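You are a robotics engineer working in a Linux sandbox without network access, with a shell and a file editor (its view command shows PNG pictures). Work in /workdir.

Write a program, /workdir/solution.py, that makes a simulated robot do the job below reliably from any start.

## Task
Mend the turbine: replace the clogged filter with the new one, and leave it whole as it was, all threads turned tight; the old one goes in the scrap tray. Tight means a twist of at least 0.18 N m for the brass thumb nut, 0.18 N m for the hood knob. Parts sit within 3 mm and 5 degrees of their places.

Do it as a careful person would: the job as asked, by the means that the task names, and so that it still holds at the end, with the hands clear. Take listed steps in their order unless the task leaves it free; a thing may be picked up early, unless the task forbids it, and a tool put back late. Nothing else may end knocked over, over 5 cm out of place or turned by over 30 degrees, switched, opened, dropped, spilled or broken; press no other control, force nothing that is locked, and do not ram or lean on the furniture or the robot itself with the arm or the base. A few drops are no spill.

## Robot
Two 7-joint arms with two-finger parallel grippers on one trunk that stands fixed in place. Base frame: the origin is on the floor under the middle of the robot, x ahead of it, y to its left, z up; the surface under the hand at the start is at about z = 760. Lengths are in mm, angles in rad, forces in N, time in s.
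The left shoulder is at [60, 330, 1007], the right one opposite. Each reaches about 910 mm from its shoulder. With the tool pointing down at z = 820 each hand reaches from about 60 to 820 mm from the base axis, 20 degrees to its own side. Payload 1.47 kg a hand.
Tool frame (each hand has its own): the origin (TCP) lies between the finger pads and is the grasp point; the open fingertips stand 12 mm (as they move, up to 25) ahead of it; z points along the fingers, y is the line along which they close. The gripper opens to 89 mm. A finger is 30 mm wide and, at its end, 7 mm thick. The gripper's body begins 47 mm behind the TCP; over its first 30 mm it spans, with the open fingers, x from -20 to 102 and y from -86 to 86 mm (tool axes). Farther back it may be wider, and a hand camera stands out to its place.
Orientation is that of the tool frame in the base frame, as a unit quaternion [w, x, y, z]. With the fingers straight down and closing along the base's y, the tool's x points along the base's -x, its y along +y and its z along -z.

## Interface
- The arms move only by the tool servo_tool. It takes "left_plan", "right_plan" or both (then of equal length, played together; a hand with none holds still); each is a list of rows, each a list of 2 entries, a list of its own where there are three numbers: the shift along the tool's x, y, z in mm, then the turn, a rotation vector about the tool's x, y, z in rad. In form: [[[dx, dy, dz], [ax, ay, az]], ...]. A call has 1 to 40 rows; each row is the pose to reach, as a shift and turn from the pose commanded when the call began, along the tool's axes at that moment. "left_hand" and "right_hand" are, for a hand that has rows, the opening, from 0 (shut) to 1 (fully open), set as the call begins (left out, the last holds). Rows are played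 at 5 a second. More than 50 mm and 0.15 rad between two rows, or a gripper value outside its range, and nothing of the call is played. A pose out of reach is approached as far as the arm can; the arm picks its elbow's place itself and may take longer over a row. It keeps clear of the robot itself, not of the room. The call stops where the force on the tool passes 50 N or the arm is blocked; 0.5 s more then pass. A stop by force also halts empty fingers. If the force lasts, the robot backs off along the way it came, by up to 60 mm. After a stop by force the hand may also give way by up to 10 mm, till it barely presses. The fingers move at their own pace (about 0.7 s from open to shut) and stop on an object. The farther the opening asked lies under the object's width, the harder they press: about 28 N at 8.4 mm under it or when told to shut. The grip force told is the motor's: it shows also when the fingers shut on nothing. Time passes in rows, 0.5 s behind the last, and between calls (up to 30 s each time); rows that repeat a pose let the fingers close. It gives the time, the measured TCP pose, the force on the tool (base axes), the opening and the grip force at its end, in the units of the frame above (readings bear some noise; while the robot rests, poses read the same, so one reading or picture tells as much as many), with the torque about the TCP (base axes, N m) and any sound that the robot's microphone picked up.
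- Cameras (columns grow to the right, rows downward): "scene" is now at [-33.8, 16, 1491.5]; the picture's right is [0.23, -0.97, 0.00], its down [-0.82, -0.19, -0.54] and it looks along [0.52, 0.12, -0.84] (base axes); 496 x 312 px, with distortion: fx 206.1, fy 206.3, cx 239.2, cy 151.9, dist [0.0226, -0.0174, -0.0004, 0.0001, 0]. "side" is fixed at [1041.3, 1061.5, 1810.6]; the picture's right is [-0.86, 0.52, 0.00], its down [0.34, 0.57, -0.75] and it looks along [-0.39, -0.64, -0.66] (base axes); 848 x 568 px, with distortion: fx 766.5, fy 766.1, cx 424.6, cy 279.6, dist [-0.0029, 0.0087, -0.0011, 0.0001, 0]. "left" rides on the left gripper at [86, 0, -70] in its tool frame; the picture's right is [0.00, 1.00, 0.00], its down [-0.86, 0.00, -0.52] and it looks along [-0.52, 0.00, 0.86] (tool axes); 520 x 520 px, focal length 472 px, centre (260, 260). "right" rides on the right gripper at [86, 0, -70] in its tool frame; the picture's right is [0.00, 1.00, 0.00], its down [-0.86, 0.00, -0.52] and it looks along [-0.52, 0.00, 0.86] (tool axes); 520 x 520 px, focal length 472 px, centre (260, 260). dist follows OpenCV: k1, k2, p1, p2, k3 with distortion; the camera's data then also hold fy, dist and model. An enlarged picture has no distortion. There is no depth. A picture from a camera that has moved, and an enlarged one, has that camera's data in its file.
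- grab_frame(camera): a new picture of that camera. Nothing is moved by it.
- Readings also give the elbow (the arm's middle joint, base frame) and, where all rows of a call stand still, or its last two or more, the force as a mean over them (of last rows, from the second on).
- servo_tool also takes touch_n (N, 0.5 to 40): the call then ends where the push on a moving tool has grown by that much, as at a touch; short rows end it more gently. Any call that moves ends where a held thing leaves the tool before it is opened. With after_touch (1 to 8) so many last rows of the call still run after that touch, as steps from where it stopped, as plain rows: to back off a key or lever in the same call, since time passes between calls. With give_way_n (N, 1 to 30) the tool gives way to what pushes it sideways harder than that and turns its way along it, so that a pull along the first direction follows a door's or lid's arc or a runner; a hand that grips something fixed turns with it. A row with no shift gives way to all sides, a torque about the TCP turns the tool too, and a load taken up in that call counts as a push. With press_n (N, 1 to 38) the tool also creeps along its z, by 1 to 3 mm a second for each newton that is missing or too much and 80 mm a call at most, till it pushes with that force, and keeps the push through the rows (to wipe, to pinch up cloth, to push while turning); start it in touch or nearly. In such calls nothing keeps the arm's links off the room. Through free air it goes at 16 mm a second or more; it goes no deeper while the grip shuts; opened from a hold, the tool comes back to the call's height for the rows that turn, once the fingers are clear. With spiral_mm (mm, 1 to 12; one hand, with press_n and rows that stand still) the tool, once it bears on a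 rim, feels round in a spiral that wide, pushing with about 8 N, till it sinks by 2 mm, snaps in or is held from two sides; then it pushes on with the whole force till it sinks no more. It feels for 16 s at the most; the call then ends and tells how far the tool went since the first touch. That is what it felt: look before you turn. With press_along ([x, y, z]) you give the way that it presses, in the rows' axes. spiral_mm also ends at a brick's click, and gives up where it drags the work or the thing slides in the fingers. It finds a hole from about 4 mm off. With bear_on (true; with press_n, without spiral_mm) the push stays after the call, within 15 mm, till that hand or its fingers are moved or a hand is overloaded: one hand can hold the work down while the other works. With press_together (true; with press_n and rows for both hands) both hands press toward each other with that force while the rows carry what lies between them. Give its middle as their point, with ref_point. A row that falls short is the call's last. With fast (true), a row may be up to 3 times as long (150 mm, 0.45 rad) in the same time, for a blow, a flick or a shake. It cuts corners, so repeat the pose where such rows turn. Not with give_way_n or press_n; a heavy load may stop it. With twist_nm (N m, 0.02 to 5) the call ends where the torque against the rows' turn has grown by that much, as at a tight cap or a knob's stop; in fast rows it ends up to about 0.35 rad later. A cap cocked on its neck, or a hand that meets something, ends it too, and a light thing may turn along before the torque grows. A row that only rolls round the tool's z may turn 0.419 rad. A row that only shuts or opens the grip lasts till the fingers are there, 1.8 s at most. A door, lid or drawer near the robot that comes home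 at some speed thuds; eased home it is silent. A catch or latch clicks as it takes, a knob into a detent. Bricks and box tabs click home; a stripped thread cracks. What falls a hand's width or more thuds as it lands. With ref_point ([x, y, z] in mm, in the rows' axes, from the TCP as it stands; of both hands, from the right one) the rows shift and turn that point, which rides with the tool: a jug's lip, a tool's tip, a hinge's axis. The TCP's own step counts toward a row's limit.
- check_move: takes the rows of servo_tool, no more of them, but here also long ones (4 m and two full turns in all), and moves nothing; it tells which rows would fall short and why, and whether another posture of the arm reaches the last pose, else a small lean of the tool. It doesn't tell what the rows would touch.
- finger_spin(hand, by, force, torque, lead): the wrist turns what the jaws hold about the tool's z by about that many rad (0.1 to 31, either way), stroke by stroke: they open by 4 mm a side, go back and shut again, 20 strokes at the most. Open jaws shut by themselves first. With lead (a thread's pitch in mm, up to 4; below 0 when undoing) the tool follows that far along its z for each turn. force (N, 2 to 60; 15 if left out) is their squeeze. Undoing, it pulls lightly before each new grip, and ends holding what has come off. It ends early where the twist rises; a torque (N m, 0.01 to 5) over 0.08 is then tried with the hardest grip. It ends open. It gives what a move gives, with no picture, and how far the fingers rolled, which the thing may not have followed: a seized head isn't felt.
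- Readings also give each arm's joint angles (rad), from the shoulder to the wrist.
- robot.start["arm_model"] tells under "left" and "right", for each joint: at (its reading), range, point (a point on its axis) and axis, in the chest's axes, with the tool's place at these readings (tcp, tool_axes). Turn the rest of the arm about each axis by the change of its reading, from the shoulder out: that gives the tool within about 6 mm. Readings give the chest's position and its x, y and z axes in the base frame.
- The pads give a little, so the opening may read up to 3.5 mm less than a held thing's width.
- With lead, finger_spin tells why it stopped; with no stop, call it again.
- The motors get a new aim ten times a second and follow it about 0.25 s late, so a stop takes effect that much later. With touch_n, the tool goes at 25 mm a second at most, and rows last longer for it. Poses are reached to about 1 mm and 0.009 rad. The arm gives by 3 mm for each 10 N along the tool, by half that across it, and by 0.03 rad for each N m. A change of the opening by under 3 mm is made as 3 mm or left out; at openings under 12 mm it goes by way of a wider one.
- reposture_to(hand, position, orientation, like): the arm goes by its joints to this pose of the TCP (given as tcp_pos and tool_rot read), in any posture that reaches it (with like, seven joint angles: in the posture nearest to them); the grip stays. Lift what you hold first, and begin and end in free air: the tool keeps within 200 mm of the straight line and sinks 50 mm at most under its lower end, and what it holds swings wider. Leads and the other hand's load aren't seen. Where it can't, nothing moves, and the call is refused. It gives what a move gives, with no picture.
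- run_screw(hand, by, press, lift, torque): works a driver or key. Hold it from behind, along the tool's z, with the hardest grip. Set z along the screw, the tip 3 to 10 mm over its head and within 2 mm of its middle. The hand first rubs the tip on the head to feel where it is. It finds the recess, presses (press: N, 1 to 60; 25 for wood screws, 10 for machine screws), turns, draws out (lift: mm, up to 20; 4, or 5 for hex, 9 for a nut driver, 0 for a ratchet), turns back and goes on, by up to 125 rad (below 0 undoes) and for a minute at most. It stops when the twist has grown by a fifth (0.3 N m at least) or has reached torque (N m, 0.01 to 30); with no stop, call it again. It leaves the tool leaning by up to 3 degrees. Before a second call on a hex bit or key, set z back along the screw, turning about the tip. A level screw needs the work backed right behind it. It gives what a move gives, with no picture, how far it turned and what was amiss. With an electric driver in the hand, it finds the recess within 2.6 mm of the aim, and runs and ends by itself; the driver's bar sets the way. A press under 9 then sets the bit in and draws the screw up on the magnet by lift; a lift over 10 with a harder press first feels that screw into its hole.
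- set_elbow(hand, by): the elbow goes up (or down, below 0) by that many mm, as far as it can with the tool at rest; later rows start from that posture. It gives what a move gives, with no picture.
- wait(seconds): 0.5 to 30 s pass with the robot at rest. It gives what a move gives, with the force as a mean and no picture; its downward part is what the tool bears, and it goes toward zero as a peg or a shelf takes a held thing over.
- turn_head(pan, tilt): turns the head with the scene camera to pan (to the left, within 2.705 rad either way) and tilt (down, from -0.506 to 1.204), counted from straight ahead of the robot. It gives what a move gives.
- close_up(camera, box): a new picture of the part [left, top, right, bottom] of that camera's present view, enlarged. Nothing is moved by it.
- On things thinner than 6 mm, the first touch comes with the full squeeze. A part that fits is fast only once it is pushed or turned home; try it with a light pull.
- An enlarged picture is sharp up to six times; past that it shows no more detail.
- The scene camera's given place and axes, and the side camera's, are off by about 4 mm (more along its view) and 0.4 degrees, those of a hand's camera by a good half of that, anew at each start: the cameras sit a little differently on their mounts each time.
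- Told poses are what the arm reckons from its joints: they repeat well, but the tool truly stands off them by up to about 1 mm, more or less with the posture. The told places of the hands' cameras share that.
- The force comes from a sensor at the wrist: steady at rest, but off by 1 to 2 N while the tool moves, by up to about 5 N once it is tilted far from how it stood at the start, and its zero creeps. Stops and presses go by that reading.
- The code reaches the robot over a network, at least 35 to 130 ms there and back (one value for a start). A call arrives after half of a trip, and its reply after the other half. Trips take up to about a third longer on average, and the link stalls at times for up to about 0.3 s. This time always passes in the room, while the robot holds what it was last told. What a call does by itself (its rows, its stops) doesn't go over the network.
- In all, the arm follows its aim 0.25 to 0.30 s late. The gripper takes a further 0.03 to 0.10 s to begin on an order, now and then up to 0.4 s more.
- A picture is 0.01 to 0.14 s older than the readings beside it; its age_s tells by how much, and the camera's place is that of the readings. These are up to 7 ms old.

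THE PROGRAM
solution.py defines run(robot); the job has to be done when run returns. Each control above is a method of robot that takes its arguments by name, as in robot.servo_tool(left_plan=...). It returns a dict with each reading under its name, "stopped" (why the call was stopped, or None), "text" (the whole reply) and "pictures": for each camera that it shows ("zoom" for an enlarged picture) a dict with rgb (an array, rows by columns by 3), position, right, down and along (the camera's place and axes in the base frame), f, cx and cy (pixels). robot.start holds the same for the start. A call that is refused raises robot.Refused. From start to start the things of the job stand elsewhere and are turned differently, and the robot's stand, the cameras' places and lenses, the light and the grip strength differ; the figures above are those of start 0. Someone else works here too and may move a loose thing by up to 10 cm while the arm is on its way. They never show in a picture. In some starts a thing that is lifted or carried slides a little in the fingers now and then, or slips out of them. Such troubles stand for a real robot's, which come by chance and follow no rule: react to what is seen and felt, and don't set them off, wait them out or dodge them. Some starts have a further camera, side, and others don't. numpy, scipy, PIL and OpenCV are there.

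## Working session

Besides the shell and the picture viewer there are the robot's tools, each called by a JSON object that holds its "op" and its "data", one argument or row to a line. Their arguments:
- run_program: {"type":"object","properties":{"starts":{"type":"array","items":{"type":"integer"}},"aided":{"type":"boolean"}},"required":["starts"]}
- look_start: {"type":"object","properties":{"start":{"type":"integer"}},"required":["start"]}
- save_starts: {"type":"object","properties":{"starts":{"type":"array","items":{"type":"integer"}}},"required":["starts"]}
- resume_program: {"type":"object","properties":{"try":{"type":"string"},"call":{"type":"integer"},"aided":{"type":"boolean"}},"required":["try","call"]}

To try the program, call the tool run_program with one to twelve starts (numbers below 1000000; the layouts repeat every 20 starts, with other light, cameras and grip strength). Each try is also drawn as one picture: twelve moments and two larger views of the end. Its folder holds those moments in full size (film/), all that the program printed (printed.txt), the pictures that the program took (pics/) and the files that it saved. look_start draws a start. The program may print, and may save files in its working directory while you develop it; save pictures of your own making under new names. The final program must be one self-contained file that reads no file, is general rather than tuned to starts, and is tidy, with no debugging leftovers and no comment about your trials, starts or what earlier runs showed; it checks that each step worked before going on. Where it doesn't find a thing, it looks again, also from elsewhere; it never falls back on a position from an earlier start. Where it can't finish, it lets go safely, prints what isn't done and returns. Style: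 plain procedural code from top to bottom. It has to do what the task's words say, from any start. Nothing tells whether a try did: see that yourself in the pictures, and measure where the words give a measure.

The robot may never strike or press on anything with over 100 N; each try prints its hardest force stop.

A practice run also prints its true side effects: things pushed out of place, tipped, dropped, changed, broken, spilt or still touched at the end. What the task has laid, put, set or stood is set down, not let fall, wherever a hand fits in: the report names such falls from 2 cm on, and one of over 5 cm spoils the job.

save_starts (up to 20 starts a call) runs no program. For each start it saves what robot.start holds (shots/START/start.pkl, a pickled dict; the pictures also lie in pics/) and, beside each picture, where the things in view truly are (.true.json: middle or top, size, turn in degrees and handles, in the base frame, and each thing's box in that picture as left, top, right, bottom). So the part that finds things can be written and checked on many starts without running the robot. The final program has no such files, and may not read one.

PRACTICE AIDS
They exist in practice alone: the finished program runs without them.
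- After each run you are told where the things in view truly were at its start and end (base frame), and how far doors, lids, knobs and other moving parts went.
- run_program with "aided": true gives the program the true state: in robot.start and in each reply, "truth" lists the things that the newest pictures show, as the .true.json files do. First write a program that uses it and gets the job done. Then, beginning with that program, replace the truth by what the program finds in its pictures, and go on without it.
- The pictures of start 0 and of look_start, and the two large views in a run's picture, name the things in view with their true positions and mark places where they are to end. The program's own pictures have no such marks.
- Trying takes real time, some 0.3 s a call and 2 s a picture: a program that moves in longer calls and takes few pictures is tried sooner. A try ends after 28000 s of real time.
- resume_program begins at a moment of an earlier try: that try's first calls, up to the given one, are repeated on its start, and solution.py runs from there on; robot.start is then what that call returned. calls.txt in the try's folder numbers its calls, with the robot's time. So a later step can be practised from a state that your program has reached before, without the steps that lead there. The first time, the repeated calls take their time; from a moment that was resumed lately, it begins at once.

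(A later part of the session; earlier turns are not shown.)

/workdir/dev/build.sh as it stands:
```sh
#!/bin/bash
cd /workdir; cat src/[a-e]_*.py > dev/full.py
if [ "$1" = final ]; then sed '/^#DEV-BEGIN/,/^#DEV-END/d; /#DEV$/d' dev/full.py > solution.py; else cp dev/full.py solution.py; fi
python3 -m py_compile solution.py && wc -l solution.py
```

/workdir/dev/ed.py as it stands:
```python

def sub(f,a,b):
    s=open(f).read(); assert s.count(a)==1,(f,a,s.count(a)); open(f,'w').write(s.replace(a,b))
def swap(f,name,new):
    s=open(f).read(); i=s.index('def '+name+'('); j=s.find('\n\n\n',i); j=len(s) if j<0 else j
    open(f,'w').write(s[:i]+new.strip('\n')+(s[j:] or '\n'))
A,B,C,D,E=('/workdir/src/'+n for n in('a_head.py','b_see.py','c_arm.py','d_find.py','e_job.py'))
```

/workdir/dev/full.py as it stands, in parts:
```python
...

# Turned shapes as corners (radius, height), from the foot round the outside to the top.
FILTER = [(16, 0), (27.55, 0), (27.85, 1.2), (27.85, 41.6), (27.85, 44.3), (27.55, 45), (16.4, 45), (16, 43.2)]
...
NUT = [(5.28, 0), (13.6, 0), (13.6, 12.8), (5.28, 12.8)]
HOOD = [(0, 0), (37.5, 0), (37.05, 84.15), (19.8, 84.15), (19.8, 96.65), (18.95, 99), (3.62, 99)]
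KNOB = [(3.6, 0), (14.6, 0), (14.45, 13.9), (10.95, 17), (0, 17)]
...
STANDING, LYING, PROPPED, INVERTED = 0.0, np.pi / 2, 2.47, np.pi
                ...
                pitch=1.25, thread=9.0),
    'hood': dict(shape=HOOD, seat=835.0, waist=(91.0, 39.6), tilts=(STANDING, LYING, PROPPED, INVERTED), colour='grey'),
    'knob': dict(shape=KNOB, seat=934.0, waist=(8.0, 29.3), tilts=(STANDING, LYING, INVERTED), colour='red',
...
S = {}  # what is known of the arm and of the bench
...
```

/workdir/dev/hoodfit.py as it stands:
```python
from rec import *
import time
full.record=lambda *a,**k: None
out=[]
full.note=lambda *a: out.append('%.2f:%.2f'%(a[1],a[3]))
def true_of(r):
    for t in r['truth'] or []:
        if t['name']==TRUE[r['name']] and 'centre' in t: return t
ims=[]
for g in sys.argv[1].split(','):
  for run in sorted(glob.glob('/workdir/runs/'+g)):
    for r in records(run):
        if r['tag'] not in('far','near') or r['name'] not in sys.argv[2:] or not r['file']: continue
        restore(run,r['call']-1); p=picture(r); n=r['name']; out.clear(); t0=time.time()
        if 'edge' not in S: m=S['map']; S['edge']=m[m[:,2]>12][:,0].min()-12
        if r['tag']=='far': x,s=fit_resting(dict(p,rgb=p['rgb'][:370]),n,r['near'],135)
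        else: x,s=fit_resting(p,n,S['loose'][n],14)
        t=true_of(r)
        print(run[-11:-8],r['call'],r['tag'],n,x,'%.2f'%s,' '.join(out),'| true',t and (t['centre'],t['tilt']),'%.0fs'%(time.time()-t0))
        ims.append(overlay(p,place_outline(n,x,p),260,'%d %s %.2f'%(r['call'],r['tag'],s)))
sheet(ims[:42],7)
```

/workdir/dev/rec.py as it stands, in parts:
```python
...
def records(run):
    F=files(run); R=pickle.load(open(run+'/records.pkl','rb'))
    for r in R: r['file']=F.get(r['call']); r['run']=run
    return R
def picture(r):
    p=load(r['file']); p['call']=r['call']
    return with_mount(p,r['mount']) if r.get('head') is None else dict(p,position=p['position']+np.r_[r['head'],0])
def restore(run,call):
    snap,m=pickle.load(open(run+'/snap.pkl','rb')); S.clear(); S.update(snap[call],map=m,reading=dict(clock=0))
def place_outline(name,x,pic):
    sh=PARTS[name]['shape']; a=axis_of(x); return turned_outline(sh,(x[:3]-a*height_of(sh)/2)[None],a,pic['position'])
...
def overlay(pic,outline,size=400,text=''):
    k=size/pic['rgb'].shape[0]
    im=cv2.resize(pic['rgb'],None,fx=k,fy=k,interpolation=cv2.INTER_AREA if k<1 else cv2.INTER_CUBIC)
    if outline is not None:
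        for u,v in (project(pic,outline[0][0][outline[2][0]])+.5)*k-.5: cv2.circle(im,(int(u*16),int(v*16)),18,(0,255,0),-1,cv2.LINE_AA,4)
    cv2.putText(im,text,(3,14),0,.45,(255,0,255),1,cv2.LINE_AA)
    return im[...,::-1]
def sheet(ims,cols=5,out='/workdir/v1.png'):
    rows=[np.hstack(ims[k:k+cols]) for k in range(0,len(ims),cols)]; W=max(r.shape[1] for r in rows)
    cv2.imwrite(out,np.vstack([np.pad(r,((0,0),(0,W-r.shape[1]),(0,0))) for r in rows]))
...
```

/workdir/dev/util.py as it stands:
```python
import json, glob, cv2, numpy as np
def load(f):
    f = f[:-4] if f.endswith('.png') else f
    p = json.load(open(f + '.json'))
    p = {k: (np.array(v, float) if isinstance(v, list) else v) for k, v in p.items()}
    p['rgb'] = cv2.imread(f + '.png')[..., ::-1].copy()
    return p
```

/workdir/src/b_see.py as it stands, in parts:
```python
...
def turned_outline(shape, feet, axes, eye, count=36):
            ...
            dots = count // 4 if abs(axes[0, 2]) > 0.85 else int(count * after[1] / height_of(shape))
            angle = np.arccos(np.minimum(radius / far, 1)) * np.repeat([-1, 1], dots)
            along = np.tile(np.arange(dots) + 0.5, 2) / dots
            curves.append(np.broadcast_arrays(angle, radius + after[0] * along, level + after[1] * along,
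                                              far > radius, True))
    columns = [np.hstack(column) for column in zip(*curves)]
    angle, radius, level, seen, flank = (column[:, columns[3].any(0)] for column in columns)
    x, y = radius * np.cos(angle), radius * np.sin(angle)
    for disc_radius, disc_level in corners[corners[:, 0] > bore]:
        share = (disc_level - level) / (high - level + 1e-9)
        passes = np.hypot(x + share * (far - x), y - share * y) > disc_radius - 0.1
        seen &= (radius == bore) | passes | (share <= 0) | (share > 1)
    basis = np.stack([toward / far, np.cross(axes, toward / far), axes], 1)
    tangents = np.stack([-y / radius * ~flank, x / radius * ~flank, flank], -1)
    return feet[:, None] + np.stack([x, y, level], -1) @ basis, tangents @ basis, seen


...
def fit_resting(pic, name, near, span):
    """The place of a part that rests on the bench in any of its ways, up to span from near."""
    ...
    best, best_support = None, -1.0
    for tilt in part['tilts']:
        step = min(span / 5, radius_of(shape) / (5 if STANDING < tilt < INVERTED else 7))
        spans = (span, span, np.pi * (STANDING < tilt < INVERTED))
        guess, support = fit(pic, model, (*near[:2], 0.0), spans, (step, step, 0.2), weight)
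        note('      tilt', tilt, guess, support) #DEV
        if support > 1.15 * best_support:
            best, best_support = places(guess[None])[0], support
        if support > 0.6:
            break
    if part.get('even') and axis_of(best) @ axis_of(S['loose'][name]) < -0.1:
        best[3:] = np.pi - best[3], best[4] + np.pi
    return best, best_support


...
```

```bash
cd /workdir; python3 - <<'E'
import sys; sys.path.insert(0,'dev')
from ed import *
sub(A,"HOOD = [(0, 0), (37.5, 0), (37.05, 84.15), (19.8, 84.15), (19.8, 96.65), (18.95, 99), (3.62, 99)]",
"HOOD = [(4.3, 80.5), (34.8, 80.5), (35.8, 0), (37.5, 0), (37.05, 84.15), (19.8, 84.15), (19.8, 96.65), (18.95, 99),\n        (3.62, 99)]")
sub(A,"# Turned shapes as corners (radius, height), from the foot round the outside to the top.","# Turned shapes as corners (radius, level), from the underside round the outside to the top.")
sub(A,"tilts=(STANDING, LYING, PROPPED, INVERTED)","tilts=(STANDING, LYING, INVERTED, PROPPED)")
sub(B,'''    for disc_radius, disc_level in corners[corners[:, 0] > bore]:
''','''    hollow = (level == corners[0, 1]) & (level > 0)  # these points are seen through the mouth only
    for disc_radius, disc_level in corners[corners[:, 0] > bore]:
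''')
sub(B,'''        passes = np.hypot(x + share * (far - x), y - share * y) > disc_radius - 0.1
        seen &= (radius == bore) | passes | (share <= 0) | (share > 1)
''','''        beside = np.hypot(x + share * (far - x), y - share * y) > disc_radius - 0.1
        seen &= np.where(hollow, ~beside, beside | (radius == bore)) | (share <= 0) | (share > 1)
''')
sub(B,'''        if support > 0.6:
            break
''','''        if support > 0.6 and tilt == STANDING:
            break
''')
E
dev/build.sh; python3 dev/hoodfit.py '031*,024*' hood
```

```text
1224 solution.py
031 322 far hood [ 617.12 -434.19  809.5     0.      0.  ] 0.65 0.00:0.65 | true None 0s
031 324 near hood [ 616.94 -433.41  809.5     0.      0.  ] 0.61 0.00:0.61 | true None 0s
031 338 far hood [ 526.74 -678.25  797.5     1.57    2.49] 0.56 0.00:0.24 1.57:0.56 3.14:0.18 2.47:0.29 | true None 6s
031 340 near hood [ 527.39 -677.46  797.5     1.57    2.49] 0.51 0.00:0.07 1.57:0.51 3.14:0.10 2.47:0.19 | true None 1s
031 353 far hood [ 538.66 -679.05  809.5     3.14    0.  ] 0.58 0.00:0.23 1.57:0.34 3.14:0.58 2.47:0.37 | true None 6s
031 355 near hood [ 515.54 -663.75  810.54    2.47    2.53] 0.36 0.00:0.09 1.57:0.27 3.14:0.26 2.47:0.36 | true None 1s
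031 364 far hood [ 565.07 -699.23  809.5     3.14    0.  ] 0.60 0.00:0.23 1.57:0.30 3.14:0.60 2.47:0.43 | true None 6s
031 366 near hood [ 543.29 -681.46  810.54    2.47    2.48] 0.37 0.00:0.09 1.57:0.27 3.14:0.14 2.47:0.37 | true None 1s
031 375 far hood [ 592.04 -711.84  809.5     3.14    0.  ] 0.62 0.00:0.24 1.57:0.31 3.14:0.62 2.47:0.43 | true None 6s
031 377 near hood [ 568.16 -696.43  810.54    2.47    2.61] 0.35 0.00:0.10 1.57:0.27 3.14:0.27 2.47:0.35 | true None 1s
031 386 far hood [ 592.22 -711.97  809.5     3.14    0.  ] 0.64 0.00:0.24 1.57:0.32 3.14:0.64 2.47:0.43 | true None 6s
031 388 near hood [ 570.49 -694.23  810.54    2.47    2.45] 0.35 0.00:0.10 1.57:0.27 3.14:0.24 2.47:0.35 | true None 1s
031 398 far hood [ 606.91 -705.21  809.5     3.14    0.  ] 0.63 0.00:0.25 1.57:0.30 3.14:0.63 2.47:0.44 | true None 6s
031 400 near hood [ 587.32 -684.99  810.54    2.47    2.35] 0.36 0.00:0.09 1.57:0.27 3.14:0.14 2.47:0.36 | true None 1s
031 409 far hood [ 607.19 -705.25  809.5     3.14    0.  ] 0.63 0.00:0.27 1.57:0.33 3.14:0.63 2.47:0.43 | true None 6s
031 411 near hood [ 582.76 -691.93  810.54    2.47    2.64] 0.35 0.00:0.10 1.57:0.26 3.14:0.15 2.47:0.35 | true None 1s
031 420 far hood [ 629.87 -723.05  809.5     3.14    0.  ] 0.62 0.00:0.32 1.57:0.30 3.14:0.62 2.47:0.38 | true None 6s
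031 422 near hood [ 630.05 -723.05  809.5     3.14    0.  ] 0.63 0.00:0.13 1.57:0.29 3.14:0.63 2.47:0.23 | true None 1s
031 435 far hood [ 604.41 -430.13  797.5     1.57    0.18] 0.50 0.00:0.23 1.57:0.50 3.14:0.23 2.47:0.31 | true None 6s
031 437 near hood [ 604.44 -431.21  797.5     1.57    0.2 ] 0.42 0.00:0.09 1.57:0.42 3.14:0.11 2.47:0.24 | true None 2s
031 450 far hood [ 639.89 -413.79  809.5     3.14    0.  ] 0.62 0.00:0.23 1.57:0.35 3.14:0.62 2.47:0.35 | true None 5s
031 452 near hood [ 613.75 -402.24  810.54    2.47    2.73] 0.36 0.00:0.10 1.57:0.25 3.14:0.14 2.47:0.36 | true None 1s
024 235 far hood [ 566.73 -267.16  809.5     0.      0.  ] 0.64 0.00:0.64 | true ([568.0, -268.0, 809.0], 0) 0s
024 239 near hood [ 566.73 -267.43  809.5     0.      0.  ] 0.62 0.00:0.62 | true ([568.0, -268.0, 809.0], 0) 0s
024 233 far hood [ 615.43 -432.33  809.5     0.      0.  ] 0.67 0.00:0.67 | true ([614.0, -432.0, 809.0], 0) 0s
024 237 near hood [ 615.87 -432.78  809.5     0.      0.  ] 0.55 0.00:0.55 1.57:0.21 3.14:0.19 2.47:0.23 | true ([614.0, -432.0, 809.0], 0) 1s
024 252 far hood [ 609.88 -363.72  797.5     1.57   -1.49] 0.26 0.00:0.15 1.57:0.26 3.14:0.16 2.47:0.22 | true ([638.0, -469.0, 810.0], 142) 5s
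024 256 near hood [ 618.08 -254.52  814.54    2.47   -0.04] 0.06 0.00:0.02 1.57:0.00 3.14:0.02 2.47:0.06 | true ([638.0, -469.0, 810.0], 142) 0s
024 259 far hood [ 609.18 -363.49  797.5     1.57   -1.5 ] 0.26 0.00:0.16 1.57:0.26 3.14:0.18 2.47:0.24 | true ([638.0, -469.0, 810.0], 142) 5s
024 263 near hood [ 618.42 -254.94  814.54    2.47   -0.07] 0.05 0.00:0.01 1.57:0.00 3.14:0.01 2.47:0.05 | true ([638.0, -469.0, 810.0], 142) 0s
024 266 far hood [ 489.18 -260.13  797.5     1.57   -0.01] 0.31 0.00:0.17 1.57:0.31 3.14:0.25 2.47:0.23 | true ([638.0, -469.0, 810.0], 142) 5s
024 268 far hood [ 558.79 -257.79  801.5     1.57   -1.55] 0.28 0.00:0.16 1.57:0.28 3.14:0.19 2.47:0.31 | true ([638.0, -469.0, 810.0], 142) 5s
024 271 far hood [ 490.59 -290.36  797.5     1.57    0.01] 0.27 0.00:0.11 1.57:0.27 3.14:0.19 2.47:0.19 | true ([638.0, -469.0, 810.0], 142) 5s
024 275 near hood [ 478.4  -281.83  810.54    2.47    3.15] 0.17 0.00:0.15 1.57:0.16 3.14:0.12 2.47:0.17 | true ([638.0, -469.0, 810.0], 142) 1s
024 277 far hood [ 553.63 -242.08  814.54    2.47    0.51] 0.39 0.00:0.25 1.57:0.29 3.14:0.31 2.47:0.39 | true ([638.0, -469.0, 810.0], 142) 3s
024 279 far hood [ 538.63 -327.4   797.5     1.57    1.12] 0.33 0.00:0.19 1.57:0.33 3.14:0.22 2.47:0.36 | true ([638.0, -469.0, 810.0], 142) 3s
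024 283 near hood [568.85 -45.5  872.5    1.57  -1.57] 0.30 0.00:0.12 1.57:0.30 3.14:0.17 2.47:0.28 | true ([638.0, -469.0, 810.0], 142) 1s
024 285 far hood [ 346.51 -424.83  809.5     0.      0.  ] 0.00 0.00:0.00 1.57:0.00 3.14:0.00 2.47:0.00 | true ([638.0, -469.0, 810.0], 142) 0s
024 289 near hood [ 613.56 -582.31  797.5     1.57    2.11] 0.27 0.00:0.12 1.57:0.27 3.14:0.11 2.47:0.20 | true ([638.0, -470.0, 810.0], 137) 1s
024 291 far hood [ 346.51 -424.83  809.5     0.      0.  ] 0.00 0.00:0.00 1.57:0.00 3.14:0.00 2.47:0.00 | true ([639.0, -466.0, 810.0], 142) 0s
024 293 far hood [380.73  12.2  809.5    0.     0.  ] 0.00 0.00:0.00 1.57:0.00 3.14:0.00 2.47:0.00 | true ([639.0, -466.0, 810.0], 142) 0s
024 295 far hood [380.73  12.2  809.5    0.     0.  ] 0.00 0.00:0.00 1.57:0.00 3.14:0.00 2.47:0.00 | true ([639.0, -466.0, 810.0], 142) 0s
024 298 far hood [628.4   46.82 797.5    1.57  -1.64] 0.28 0.00:0.17 1.57:0.28 3.14:0.14 2.47:0.23 | true ([639.0, -466.0, 810.0], 142) 2s
024 301 far hood [380.73  12.2  809.5    0.     0.  ] 0.00 0.00:0.00 1.57:0.00 3.14:0.00 2.47:0.00 | true ([639.0, -466.0, 810.0], 142) 0s
024 305 near hood [ 548.29 -253.06  814.54    2.47   -0.02] 0.17 0.00:0.06 1.57:0.10 3.14:0.12 2.47:0.17 | true ([639.0, -466.0, 810.0], 142) 1s
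024 308 far hood [380.73  12.2  809.5    0.     0.  ] 0.00 0.00:0.00 1.57:0.00 3.14:0.00 2.47:0.00 | true ([639.0, -466.0, 810.0], 142) 0s
024 318 far hood [401.29  60.18 797.5    1.57  -1.09] 0.31 0.00:0.18 1.57:0.31 3.14:0.21 2.47:0.27 | true ([639.0, -466.0, 810.0], 142) 4s
024 322 near hood [361.14 199.8  809.5    0.     0.  ] 0.00 0.00:0.00 1.57:0.00 3.14:0.00 2.47:0.00 | true ([639.0, -466.0, 810.0], 142) 0s
024 325 far hood [443.24 255.42 797.5    1.57  -1.59] 0.28 0.00:0.10 1.57:0.28 3.14:0.11 2.47:0.25 | true ([639.0, -466.0, 810.0], 142) 3s
024 329 near hood [319.12 224.58 809.5    0.     0.  ] 0.00 0.00:0.00 1.57:0.00 3.14:0.00 2.47:0.00 | true ([639.0, -466.0, 810.0], 142) 0s
024 333 near hood [311.02 217.83 809.5    0.     0.  ] 0.00 0.00:0.00 1.57:0.00 3.14:0.00 2.47:0.00 | true ([639.0, -466.0, 810.0], 142) 0s
024 336 far hood [496.45 259.64 797.5    1.57   1.54] 0.33 0.00:0.13 1.57:0.33 3.14:0.20 2.47:0.26 | true ([639.0, -466.0, 810.0], 142) 3s
024 338 far hood [501.13 166.35 797.5    1.57   1.76] 0.34 0.00:0.26 1.57:0.34 3.14:0.25 2.47:0.31 | true ([639.0, -466.0, 810.0], 142) 3s
024 341 far hood [443.48 148.78 797.5    1.57  -1.57] 0.24 0.00:0.13 1.57:0.24 3.14:0.12 2.47:0.28 | true ([639.0, -466.0, 810.0], 142) 3s
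024 343 far hood [503.95 167.29 797.5    1.57   1.76] 0.45 0.00:0.26 1.57:0.45 3.14:0.29 2.47:0.33 | true ([639.0, -466.0, 810.0], 142) 3s
024 345 far hood [490.35 266.2  797.5    1.57   1.84] 0.31 0.00:0.19 1.57:0.31 3.14:0.20 2.47:0.26 | true ([639.0, -466.0, 810.0], 142) 2s
024 347 far hood [412.07  83.39 797.5    1.57  -1.3 ] 0.16 0.00:0.07 1.57:0.16 3.14:0.07 2.47:0.15 | true ([639.0, -466.0, 810.0], 142) 1s
024 351 near hood [ 287.08 -177.23  809.5     0.      0.  ] 0.00 0.00:0.00 1.57:0.00 3.14:0.00 2.47:0.00 | true ([639.0, -466.0, 810.0], 142) 0s
024 353 far hood [233.54  72.2  809.5    0.     0.  ] 0.00 0.00:0.00 1.57:0.00 3.14:0.00 2.47:0.00 | true ([639.0, -466.0, 810.0], 142) 0s
024 355 far hood [233.54  72.2  809.5    0.     0.  ] 0.00 0.00:0.00 1.57:0.00 3.14:0.00 2.47:0.00 | true ([639.0, -466.0, 810.0], 142) 0s
024 359 near hood [ 246.3  -364.11  809.5     0.      0.  ] 0.00 0.00:0.00 1.57:0.00 3.14:0.00 2.47:0.00 | true ([639.0, -466.0, 810.0], 142) 0s
024 361 far hood [233.54  72.2  809.5    0.     0.  ] 0.00 0.00:0.00 1.57:0.00 3.14:0.00 2.47:0.00 | true ([639.0, -466.0, 810.0], 142) 0s
024 364 far hood [104.04 794.88 809.5    0.     0.  ] 0.00 0.00:0.00 1.57:0.00 3.14:0.00 2.47:0.00 | true ([639.0, -466.0, 810.0], 142) 0s
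024 368 near hood [245.12 367.61 809.5    0.     0.  ] 0.00 0.00:0.00 1.57:0.00 3.14:0.00 2.47:0.00 | true ([639.0, -466.0, 810.0], 142) 0s
024 378 far hood [117.36 239.85 809.5    0.     0.  ] 0.00 0.00:0.00 1.57:0.00 3.14:0.00 2.47:0.00 | true ([639.0, -466.0, 810.0], 142) 0s
024 382 near hood [314.27 314.64 809.5    0.     0.  ] 0.00 0.00:0.00 1.57:0.00 3.14:0.00 2.47:0.00 | true ([639.0, -466.0, 810.0], 142) 0s
024 385 far hood [117.36 239.85 809.5    0.     0.  ] 0.00 0.00:0.00 1.57:0.00 3.14:0.00 2.47:0.00 | true ([639.0, -466.0, 810.0], 142) 0s
024 389 near hood [204.95 299.64 809.5    0.     0.  ] 0.00 0.00:0.00 1.57:0.00 3.14:0.00 2.47:0.00 | true ([639.0, -466.0, 810.0], 142) 0s
024 392 far hood [117.28 239.76 809.5    0.     0.  ] 0.00 0.00:0.00 1.57:0.00 3.14:0.00 2.47:0.00 | true ([639.0, -466.0, 810.0], 142) 0s
024 396 near hood [272.55 288.28 809.5    0.     0.  ] 0.00 0.00:0.00 1.57:0.00 3.14:0.00 2.47:0.00 | true ([639.0, -466.0, 810.0], 142) 0s
024 400 near hood [274.2 294.5 809.5   0.    0. ] 0.00 0.00:0.00 1.57:0.00 3.14:0.00 2.47:0.00 | true ([639.0, -466.0, 810.0], 142) 0s
024 402 far hood [406.14 437.23 809.5    3.14   0.  ] 0.14 0.00:0.10 1.57:0.00 3.14:0.14 2.47:0.00 | true ([639.0, -466.0, 810.0], 142) 0s
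024 406 near hood [224.03 307.14 809.5    0.     0.  ] 0.00 0.00:0.00 1.57:0.00 3.14:0.00 2.47:0.00 | true ([639.0, -466.0, 810.0], 142) 0s
024 410 near hood [234.83 300.84 809.5    0.     0.  ] 0.00 0.00:0.00 1.57:0.00 3.14:0.00 2.47:0.00 | true ([639.0, -466.0, 810.0], 142) 0s
024 414 near hood [239.18 286.44 809.5    0.     0.  ] 0.00 0.00:0.00 1.57:0.00 3.14:0.00 2.47:0.00 | true ([639.0, -466.0, 810.0], 142) 0s
024 417 far hood [117.36 239.85 809.5    0.     0.  ] 0.00 0.00:0.00 1.57:0.00 3.14:0.00 2.47:0.00 | true ([639.0, -466.0, 810.0], 142) 0s
024 421 near hood [401.15 345.69 797.5    1.57  -1.57] 0.21 0.00:0.09 1.57:0.21 3.14:0.10 2.47:0.19 | true ([639.0, -466.0, 810.0], 142) 1s
024 423 far hood [406.14 416.13 809.5    3.14   0.  ] 0.09 0.00:0.06 1.57:0.00 3.14:0.09 2.47:0.00 | true ([639.0, -466.0, 810.0], 142) 0s
024 427 near hood [300.44 213.08 809.5    0.     0.  ] 0.00 0.00:0.00 1.57:0.00 3.14:0.00 2.47:0.00 | true ([639.0, -466.0, 810.0], 142) 0s
024 429 far hood [406.14 436.56 809.5    3.14   0.  ] 0.19 0.00:0.11 1.57:0.00 3.14:0.19 2.47:0.00 | true ([639.0, -466.0, 810.0], 142) 0s
024 431 far hood [402.8  283.21 809.5    3.14   0.  ] 0.02 0.00:0.02 1.57:0.00 3.14:0.02 2.47:0.00 | true ([639.0, -466.0, 810.0], 142) 0s
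024 435 near hood [ 286.84 -177.23  809.5     0.      0.  ] 0.00 0.00:0.00 1.57:0.00 3.14:0.00 2.47:0.00 | true ([639.0, -466.0, 810.0], 142) 0s
024 437 far hood [117.53 240.02 809.5    0.     0.  ] 0.00 0.00:0.00 1.57:0.00 3.14:0.00 2.47:0.00 | true ([639.0, -466.0, 810.0], 142) 0s
024 439 far hood [117.53 240.02 809.5    0.     0.  ] 0.00 0.00:0.00 1.57:0.00 3.14:0.00 2.47:0.00 | true ([639.0, -466.0, 810.0], 142) 0s
024 443 near hood [ 148.56 -374.42  809.5     0.      0.  ] 0.00 0.00:0.00 1.57:0.00 3.14:0.00 2.47:0.00 | true ([639.0, -466.0, 810.0], 142) 0s
024 445 far hood [117.53 240.02 809.5    0.     0.  ] 0.00 0.00:0.00 1.57:0.00 3.14:0.00 2.47:0.00 | true ([639.0, -466.0, 810.0], 142) 0s
024 448 far hood [117.53 240.02 809.5    0.     0.  ] 0.00 0.00:0.00 1.57:0.00 3.14:0.00 2.47:0.00 | true ([639.0, -466.0, 810.0], 142) 0s
024 452 near hood [247.  301.2 809.5   0.    0. ] 0.00 0.00:0.00 1.57:0.00 3.14:0.00 2.47:0.00 | true ([639.0, -466.0, 810.0], 142) 0s
024 455 far hood [119.4  173.61 809.5    0.     0.  ] 0.00 0.00:0.00 1.57:0.00 3.14:0.00 2.47:0.00 | true ([639.0, -466.0, 810.0], 142) 0s
024 459 near hood [ 245.12 -231.69  809.5     0.      0.  ] 0.00 0.00:0.00 1.57:0.00 3.14:0.00 2.47:0.00 | true ([639.0, -466.0, 810.0], 142) 0s
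024 462 far hood [ 117.53 -359.28  809.5     0.      0.  ] 0.00 0.00:0.00 1.57:0.00 3.14:0.00 2.47:0.00 | true ([639.0, -466.0, 810.0], 142) 0s
024 466 near hood [247.94 301.44 809.5    0.     0.  ] 0.00 0.00:0.00 1.57:0.00 3.14:0.00 2.47:0.00 | true ([639.0, -466.0, 810.0], 142) 0s
024 469 far hood [120.34 173.84 809.5    0.     0.  ] 0.00 0.00:0.00 1.57:0.00 3.14:0.00 2.47:0.00 | true ([639.0, -466.0, 810.0], 142) 0s
024 479 far hood [402.46 198.15 797.5    1.57  -2.87] 0.09 0.00:0.00 1.57:0.09 3.14:0.00 2.47:0.06 | true ([639.0, -466.0, 810.0], 142) 1s
024 483 near hood [238.33 188.47 809.5    0.     0.  ] 0.00 0.00:0.00 1.57:0.00 3.14:0.00 2.47:0.00 | true ([639.0, -466.0, 810.0], 142) 0s
024 486 far hood [402.93 271.51 797.5    1.57   2.65] 0.06 0.00:0.00 1.57:0.06 3.14:0.00 2.47:0.04 | true ([639.0, -466.0, 810.0], 142) 1s
024 490 near hood [238.8  189.88 809.5    0.     0.  ] 0.00 0.00:0.00 1.57:0.00 3.14:0.00 2.47:0.00 | true ([639.0, -466.0, 810.0], 142) 0s
024 493 far hood [407.03 281.82 797.5    1.57   1.59] 0.19 0.00:0.01 1.57:0.19 3.14:0.03 2.47:0.08 | true ([639.0, -466.0, 810.0], 142) 1s
024 497 near hood [200.94 249.06 809.5    0.     0.  ] 0.00 0.00:0.00 1.57:0.00 3.14:0.00 2.47:0.00 | true ([639.0, -466.0, 810.0], 142) 0s
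024 499 far hood [406.68 201.43 810.54   2.47  -0.91] 0.16 0.00:0.11 1.57:0.13 3.14:0.12 2.47:0.16 | true ([639.0, -466.0, 810.0], 142) 1s
024 503 near hood [317.78 227.85 809.5    0.     0.  ] 0.00 0.00:0.00 1.57:0.00 3.14:0.00 2.47:0.00 | true ([639.0, -466.0, 810.0], 142) 0s
024 506 far hood [405.27 385.18 797.5    1.57  -3.17] 0.22 0.00:0.06 1.57:0.22 3.14:0.00 2.47:0.08 | true ([639.0, -466.0, 810.0], 142) 1s
024 510 near hood [219.81 165.27 809.5    0.     0.  ] 0.00 0.00:0.00 1.57:0.00 3.14:0.00 2.47:0.00 | true ([639.0, -466.0, 810.0], 142) 0s
024 512 far hood [406.68 299.87 810.54   2.47  -0.91] 0.20 0.00:0.04 1.57:0.14 3.14:0.05 2.47:0.20 | true ([639.0, -466.0, 810.0], 142) 1s
024 516 near hood [298.56 212.06 809.5    0.     0.  ] 0.00 0.00:0.00 1.57:0.00 3.14:0.00 2.47:0.00 | true ([639.0, -466.0, 810.0], 142) 0s
024 518 far hood [406.28 437.01 809.5    3.14   0.  ] 0.17 0.00:0.10 1.57:0.12 3.14:0.17 2.47:0.14 | true ([639.0, -466.0, 810.0], 142) 1s
024 520 far hood [406.68 177.53 810.54   2.47  -0.89] 0.18 0.00:0.02 1.57:0.10 3.14:0.02 2.47:0.18 | true ([639.0, -466.0, 810.0], 142) 1s
024 524 near hood [ 288.25 -178.25  809.5     0.      0.  ] 0.00 0.00:0.00 1.57:0.00 3.14:0.00 2.47:0.00 | true ([639.0, -466.0, 810.0], 142) 0s
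024 526 far hood [120.34 173.84 809.5    0.     0.  ] 0.00 0.00:0.00 1.57:0.00 3.14:0.00 2.47:0.00 | true ([639.0, -466.0, 810.0], 142) 0s
024 528 far hood [120.34 173.84 809.5    0.     0.  ] 0.00 0.00:0.00 1.57:0.00 3.14:0.00 2.47:0.00 | true ([639.0, -466.0, 810.0], 142) 0s
024 532 near hood [ 142.   -356.69  809.5     0.      0.  ] 0.00 0.00:0.00 1.57:0.00 3.14:0.00 2.47:0.00 | true ([639.0, -466.0, 810.0], 142) 0s
024 534 far hood [120.34 173.84 809.5    0.     0.  ] 0.00 0.00:0.00 1.57:0.00 3.14:0.00 2.47:0.00 | true ([639.0, -466.0, 810.0], 142) 0s
024 543 far hood [114.58 891.83 809.5    0.     0.  ] 0.00 0.00:0.00 1.57:0.00 3.14:0.00 2.47:0.00 | true ([639.0, -466.0, 810.0], 142) 0s
024 545 far hood [ 420.74 1132.84  797.5     1.57    2.81] 0.27 0.00:0.15 1.57:0.27 3.14:0.16 2.47:0.23 | true ([639.0, -466.0, 810.0], 142) 1s
024 547 far hood [ 405.74 1134.25  797.5     1.57    2.81] 0.25 0.00:0.19 1.57:0.25 3.14:0.23 2.47:0.21 | true ([639.0, -466.0, 810.0], 142) 1s
024 549 far hood [137.08 889.02 809.5    0.     0.  ] 0.00 0.00:0.00 1.57:0.00 3.14:0.00 2.47:0.00 | true ([639.0, -466.0, 810.0], 142) 0s
024 551 far hood [ 406.21 1135.65  797.5     1.57    2.81] 0.24 0.00:0.19 1.57:0.24 3.14:0.24 2.47:0.25 | true ([639.0, -466.0, 810.0], 142) 1s
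024 553 far hood [137.08 889.02 809.5    0.     0.  ] 0.00 0.00:0.00 1.57:0.00 3.14:0.00 2.47:0.00 | true ([639.0, -466.0, 810.0], 142) 0s
024 555 far hood [ 411.84 1163.31  810.54    2.47    1.54] 0.28 0.00:0.19 1.57:0.23 3.14:0.23 2.47:0.28 | true ([639.0, -466.0, 810.0], 142) 1s
024 239 far hood [ 519.09 -370.34  809.5     0.      0.  ] 0.47 0.00:0.47 1.57:0.22 3.14:0.19 2.47:0.31 | true ([518.0, -369.0, 809.0], 0) 6s
024 242 far hood [ 518.92 -370.34  809.5     0.      0.  ] 0.47 0.00:0.47 1.57:0.22 3.14:0.19 2.47:0.31 | true ([518.0, -369.0, 809.0], 0) 6s
024 245 far hood [ 518.09 -369.5   809.5     0.      0.  ] 0.44 0.00:0.44 1.57:0.25 3.14:0.14 2.47:0.28 | true ([518.0, -369.0, 809.0], 0) 6s
024 249 near hood [ 518.52 -370.11  809.5     0.      0.  ] 0.53 0.00:0.53 1.57:0.25 3.14:0.18 2.47:0.27 | true ([518.0, -369.0, 809.0], 0) 1s
024 235 far hood [ 516.42 -268.16  809.5     0.      0.  ] 0.67 0.00:0.67 | true ([516.0, -271.0, 809.0], 0) 0s
024 239 near hood [ 516.34 -268.43  809.5     0.      0.  ] 0.63 0.00:0.63 | true ([516.0, -271.0, 809.0], 0) 0s
```

View /workdir/v1.png

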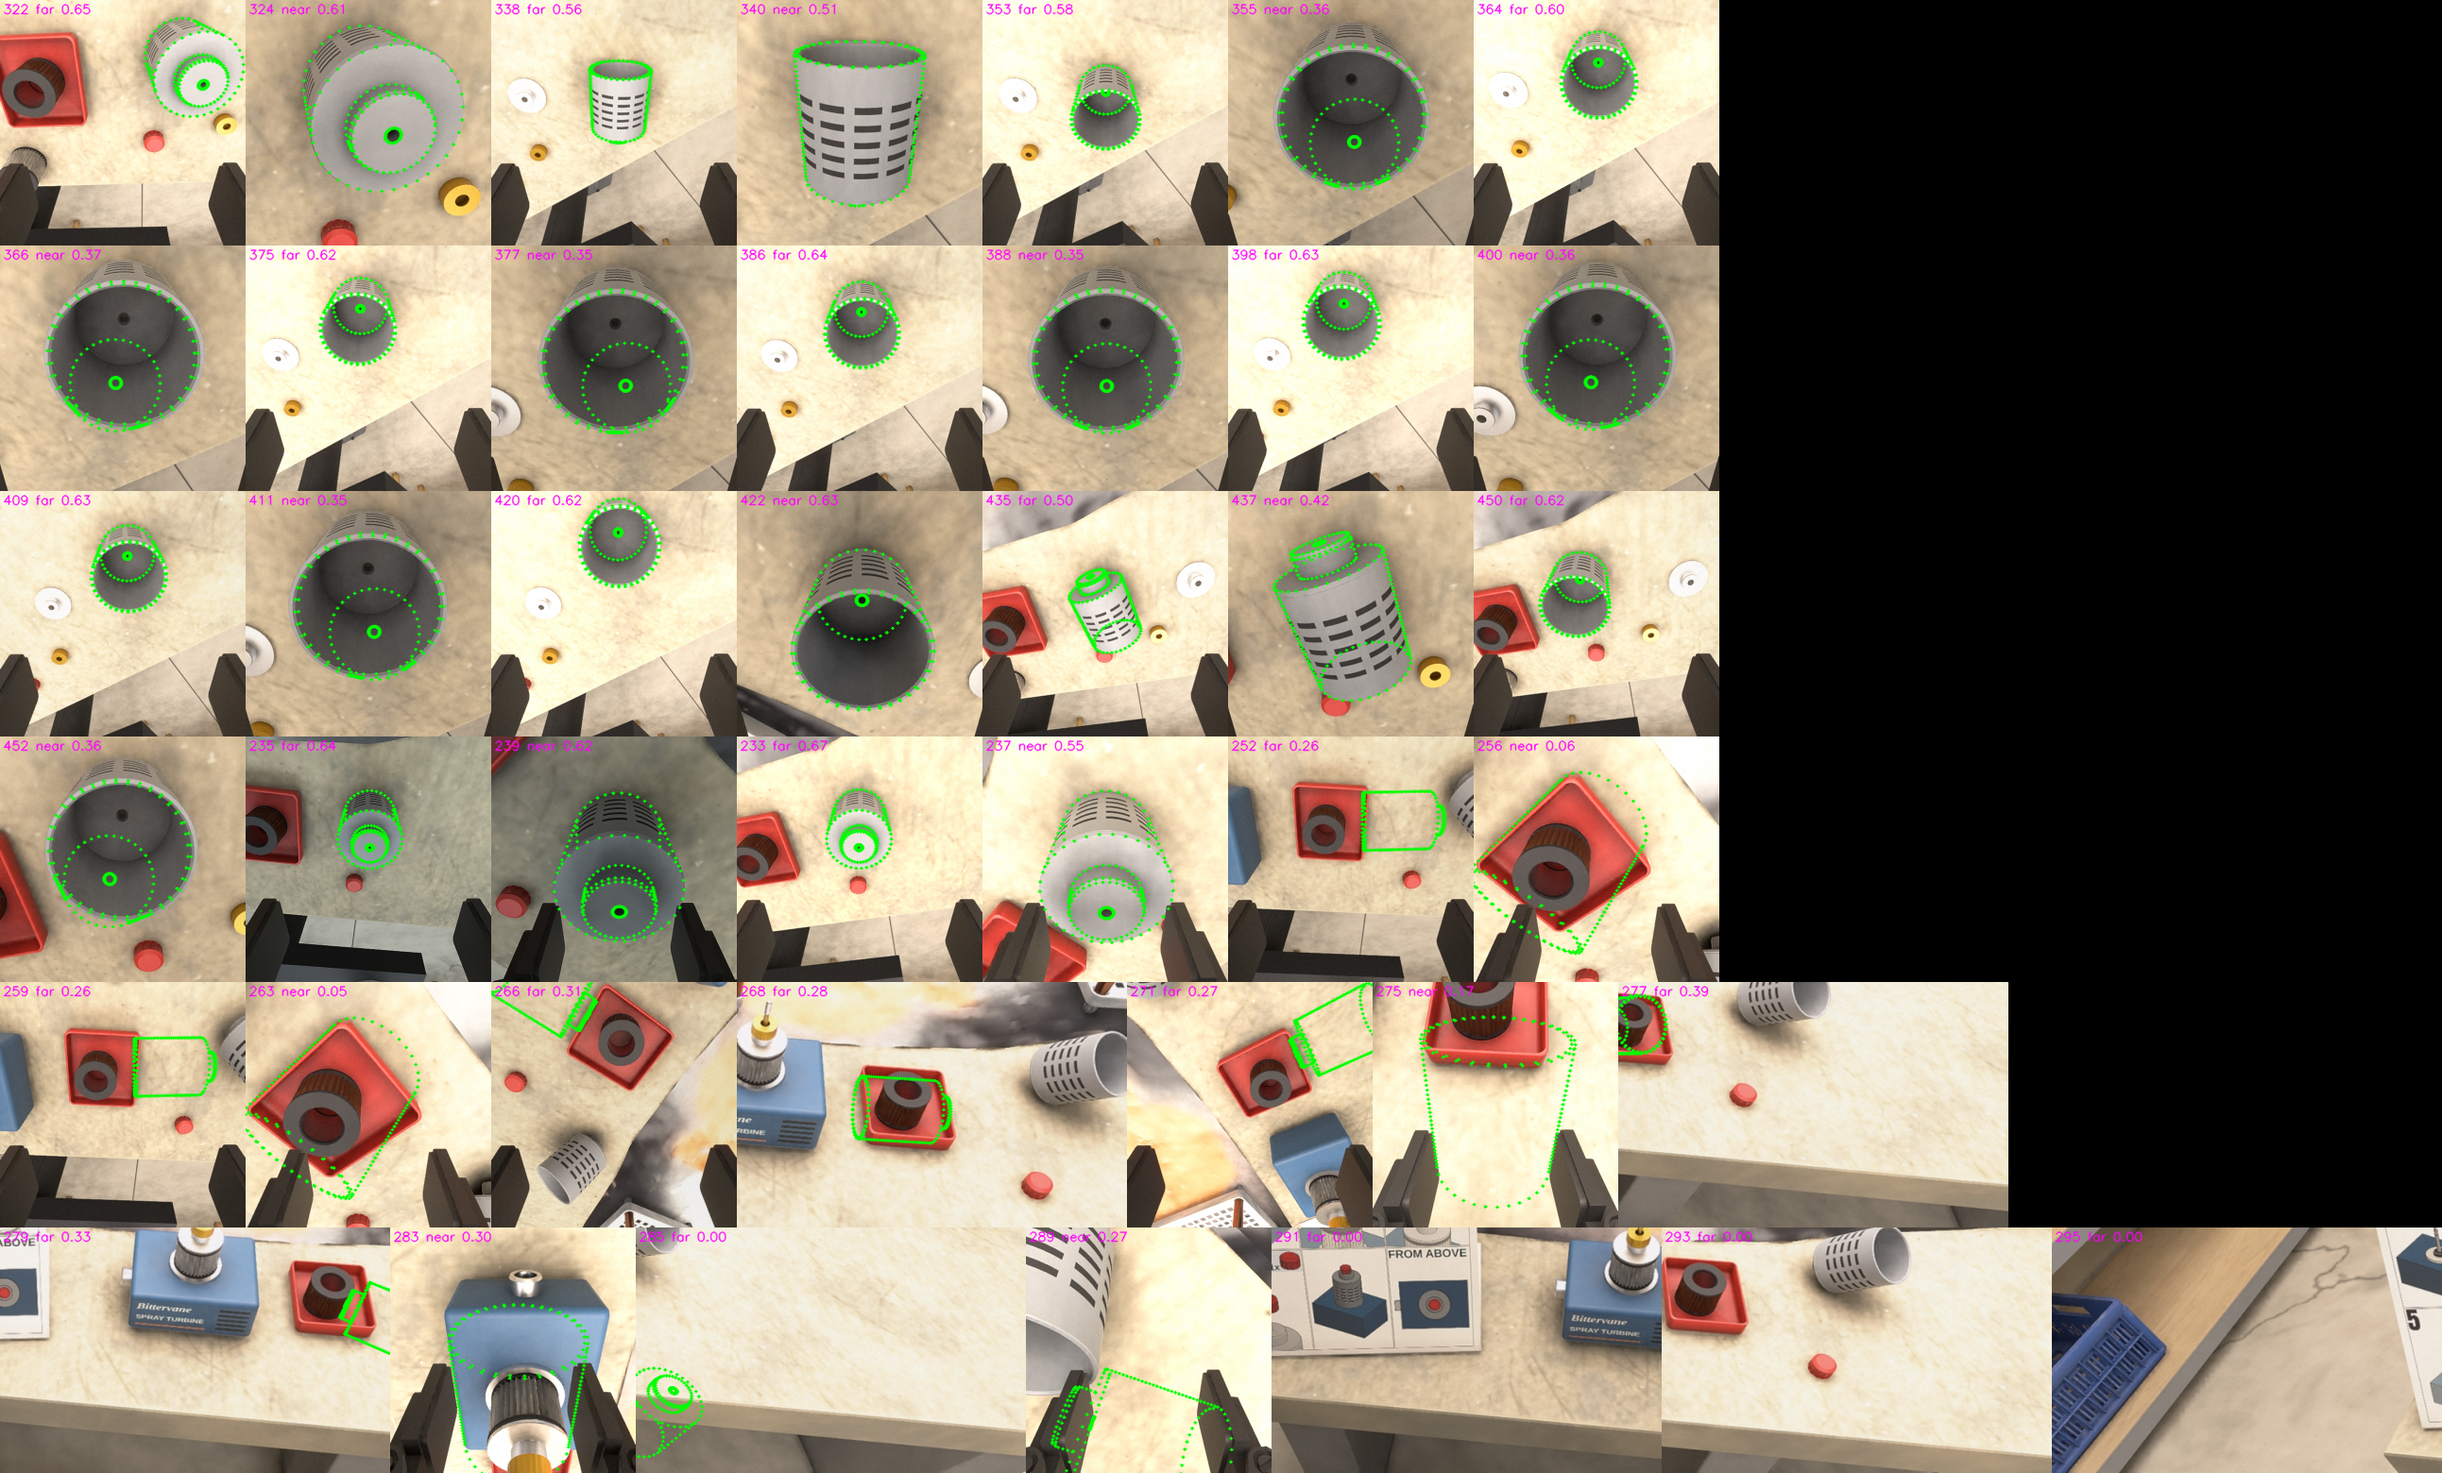

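```bash
cd /workdir; python3 - <<'E'
import sys; sys.path.insert(0,'dev')
from ed import *
sub(B,'''    hollow = (level == corners[0, 1]) & (level > 0)  # these points are seen through the mouth only
''','''    mouth = corners[:, 1].argmin()  # the corners up to this one lie in a hollow
    hollow = np.isin(radius, corners[:mouth + 1, 0]) & (mouth > 0)
    seen &= ~hollow | (high < 0)
''')
E
dev/build.sh; cat > /tmp/m.py <<'E'
import sys; sys.path.insert(0,'/workdir/dev')
from rec import *
out=[]
full.note=lambda *a: out.append('%.2f:%.2f'%(a[1],a[3]))
ims=[]
for run,calls,near,span in (('031_start43',(338,340,435,437,422,353),None,0),('024_start43',(268,277,293,266),(615,-500),150)):
  run='/workdir/runs/'+run
  for call in calls:
    r=[r for r in records(run) if r['call']==call][0]; restore(run,call-1); p=picture(r); out.clear()
    if 'edge' not in S: m=S['map']; S['edge']=m[m[:,2]>12][:,0].min()-12
    x,s=fit_resting(p,'hood',np.array(near or r['result']),span or (135 if r['tag']=='far' else 14)); print(call,x,round(s,2),out)
    ims.append(overlay(p,place_outline('hood',x,p),260,'%d %.2f'%(call,s)))
sheet(ims,6)
E
python3 /tmp/m.py
```

```text
1226 solution.py
338 [ 526.74 -678.25  797.5     1.57    2.49] 0.57 ['0.00:0.25', '1.57:0.57', '3.14:0.18', '2.47:0.29']
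340 [ 527.39 -677.46  797.5     1.57    2.49] 0.51 ['0.00:0.07', '1.57:0.51', '3.14:0.10', '2.47:0.19']
435 [ 604.41 -430.13  797.5     1.57    0.18] 0.52 ['0.00:0.23', '1.57:0.52', '3.14:0.23', '2.47:0.30']
437 [ 604.44 -431.21  797.5     1.57    0.2 ] 0.45 ['0.00:0.09', '1.57:0.45', '3.14:0.11', '2.47:0.24']
422 [ 630.05 -723.05  809.5     3.14    0.  ] 0.63 ['0.00:0.13', '1.57:0.27', '3.14:0.63', '2.47:0.23']
353 [ 538.7  -678.92  809.5     3.14    0.  ] 0.57 ['0.00:0.24', '1.57:0.38', '3.14:0.57', '2.47:0.37']
268 [ 637.5  -474.69  810.54    2.47    0.78] 0.55 ['0.00:0.17', '1.57:0.37', '3.14:0.25', '2.47:0.55']
277 [ 635.16 -473.75  810.54    2.47    0.79] 0.45 ['0.00:0.17', '1.57:0.36', '3.14:0.26', '2.47:0.45']
293 [ 638.44 -470.94  810.54    2.47    0.86] 0.54 ['0.00:0.18', '1.57:0.35', '3.14:0.27', '2.47:0.54']
266 [ 640.08 -470.47  810.54    2.47    0.72] 0.48 ['0.00:0.17', '1.57:0.34', '3.14:0.18', '2.47:0.48']
```

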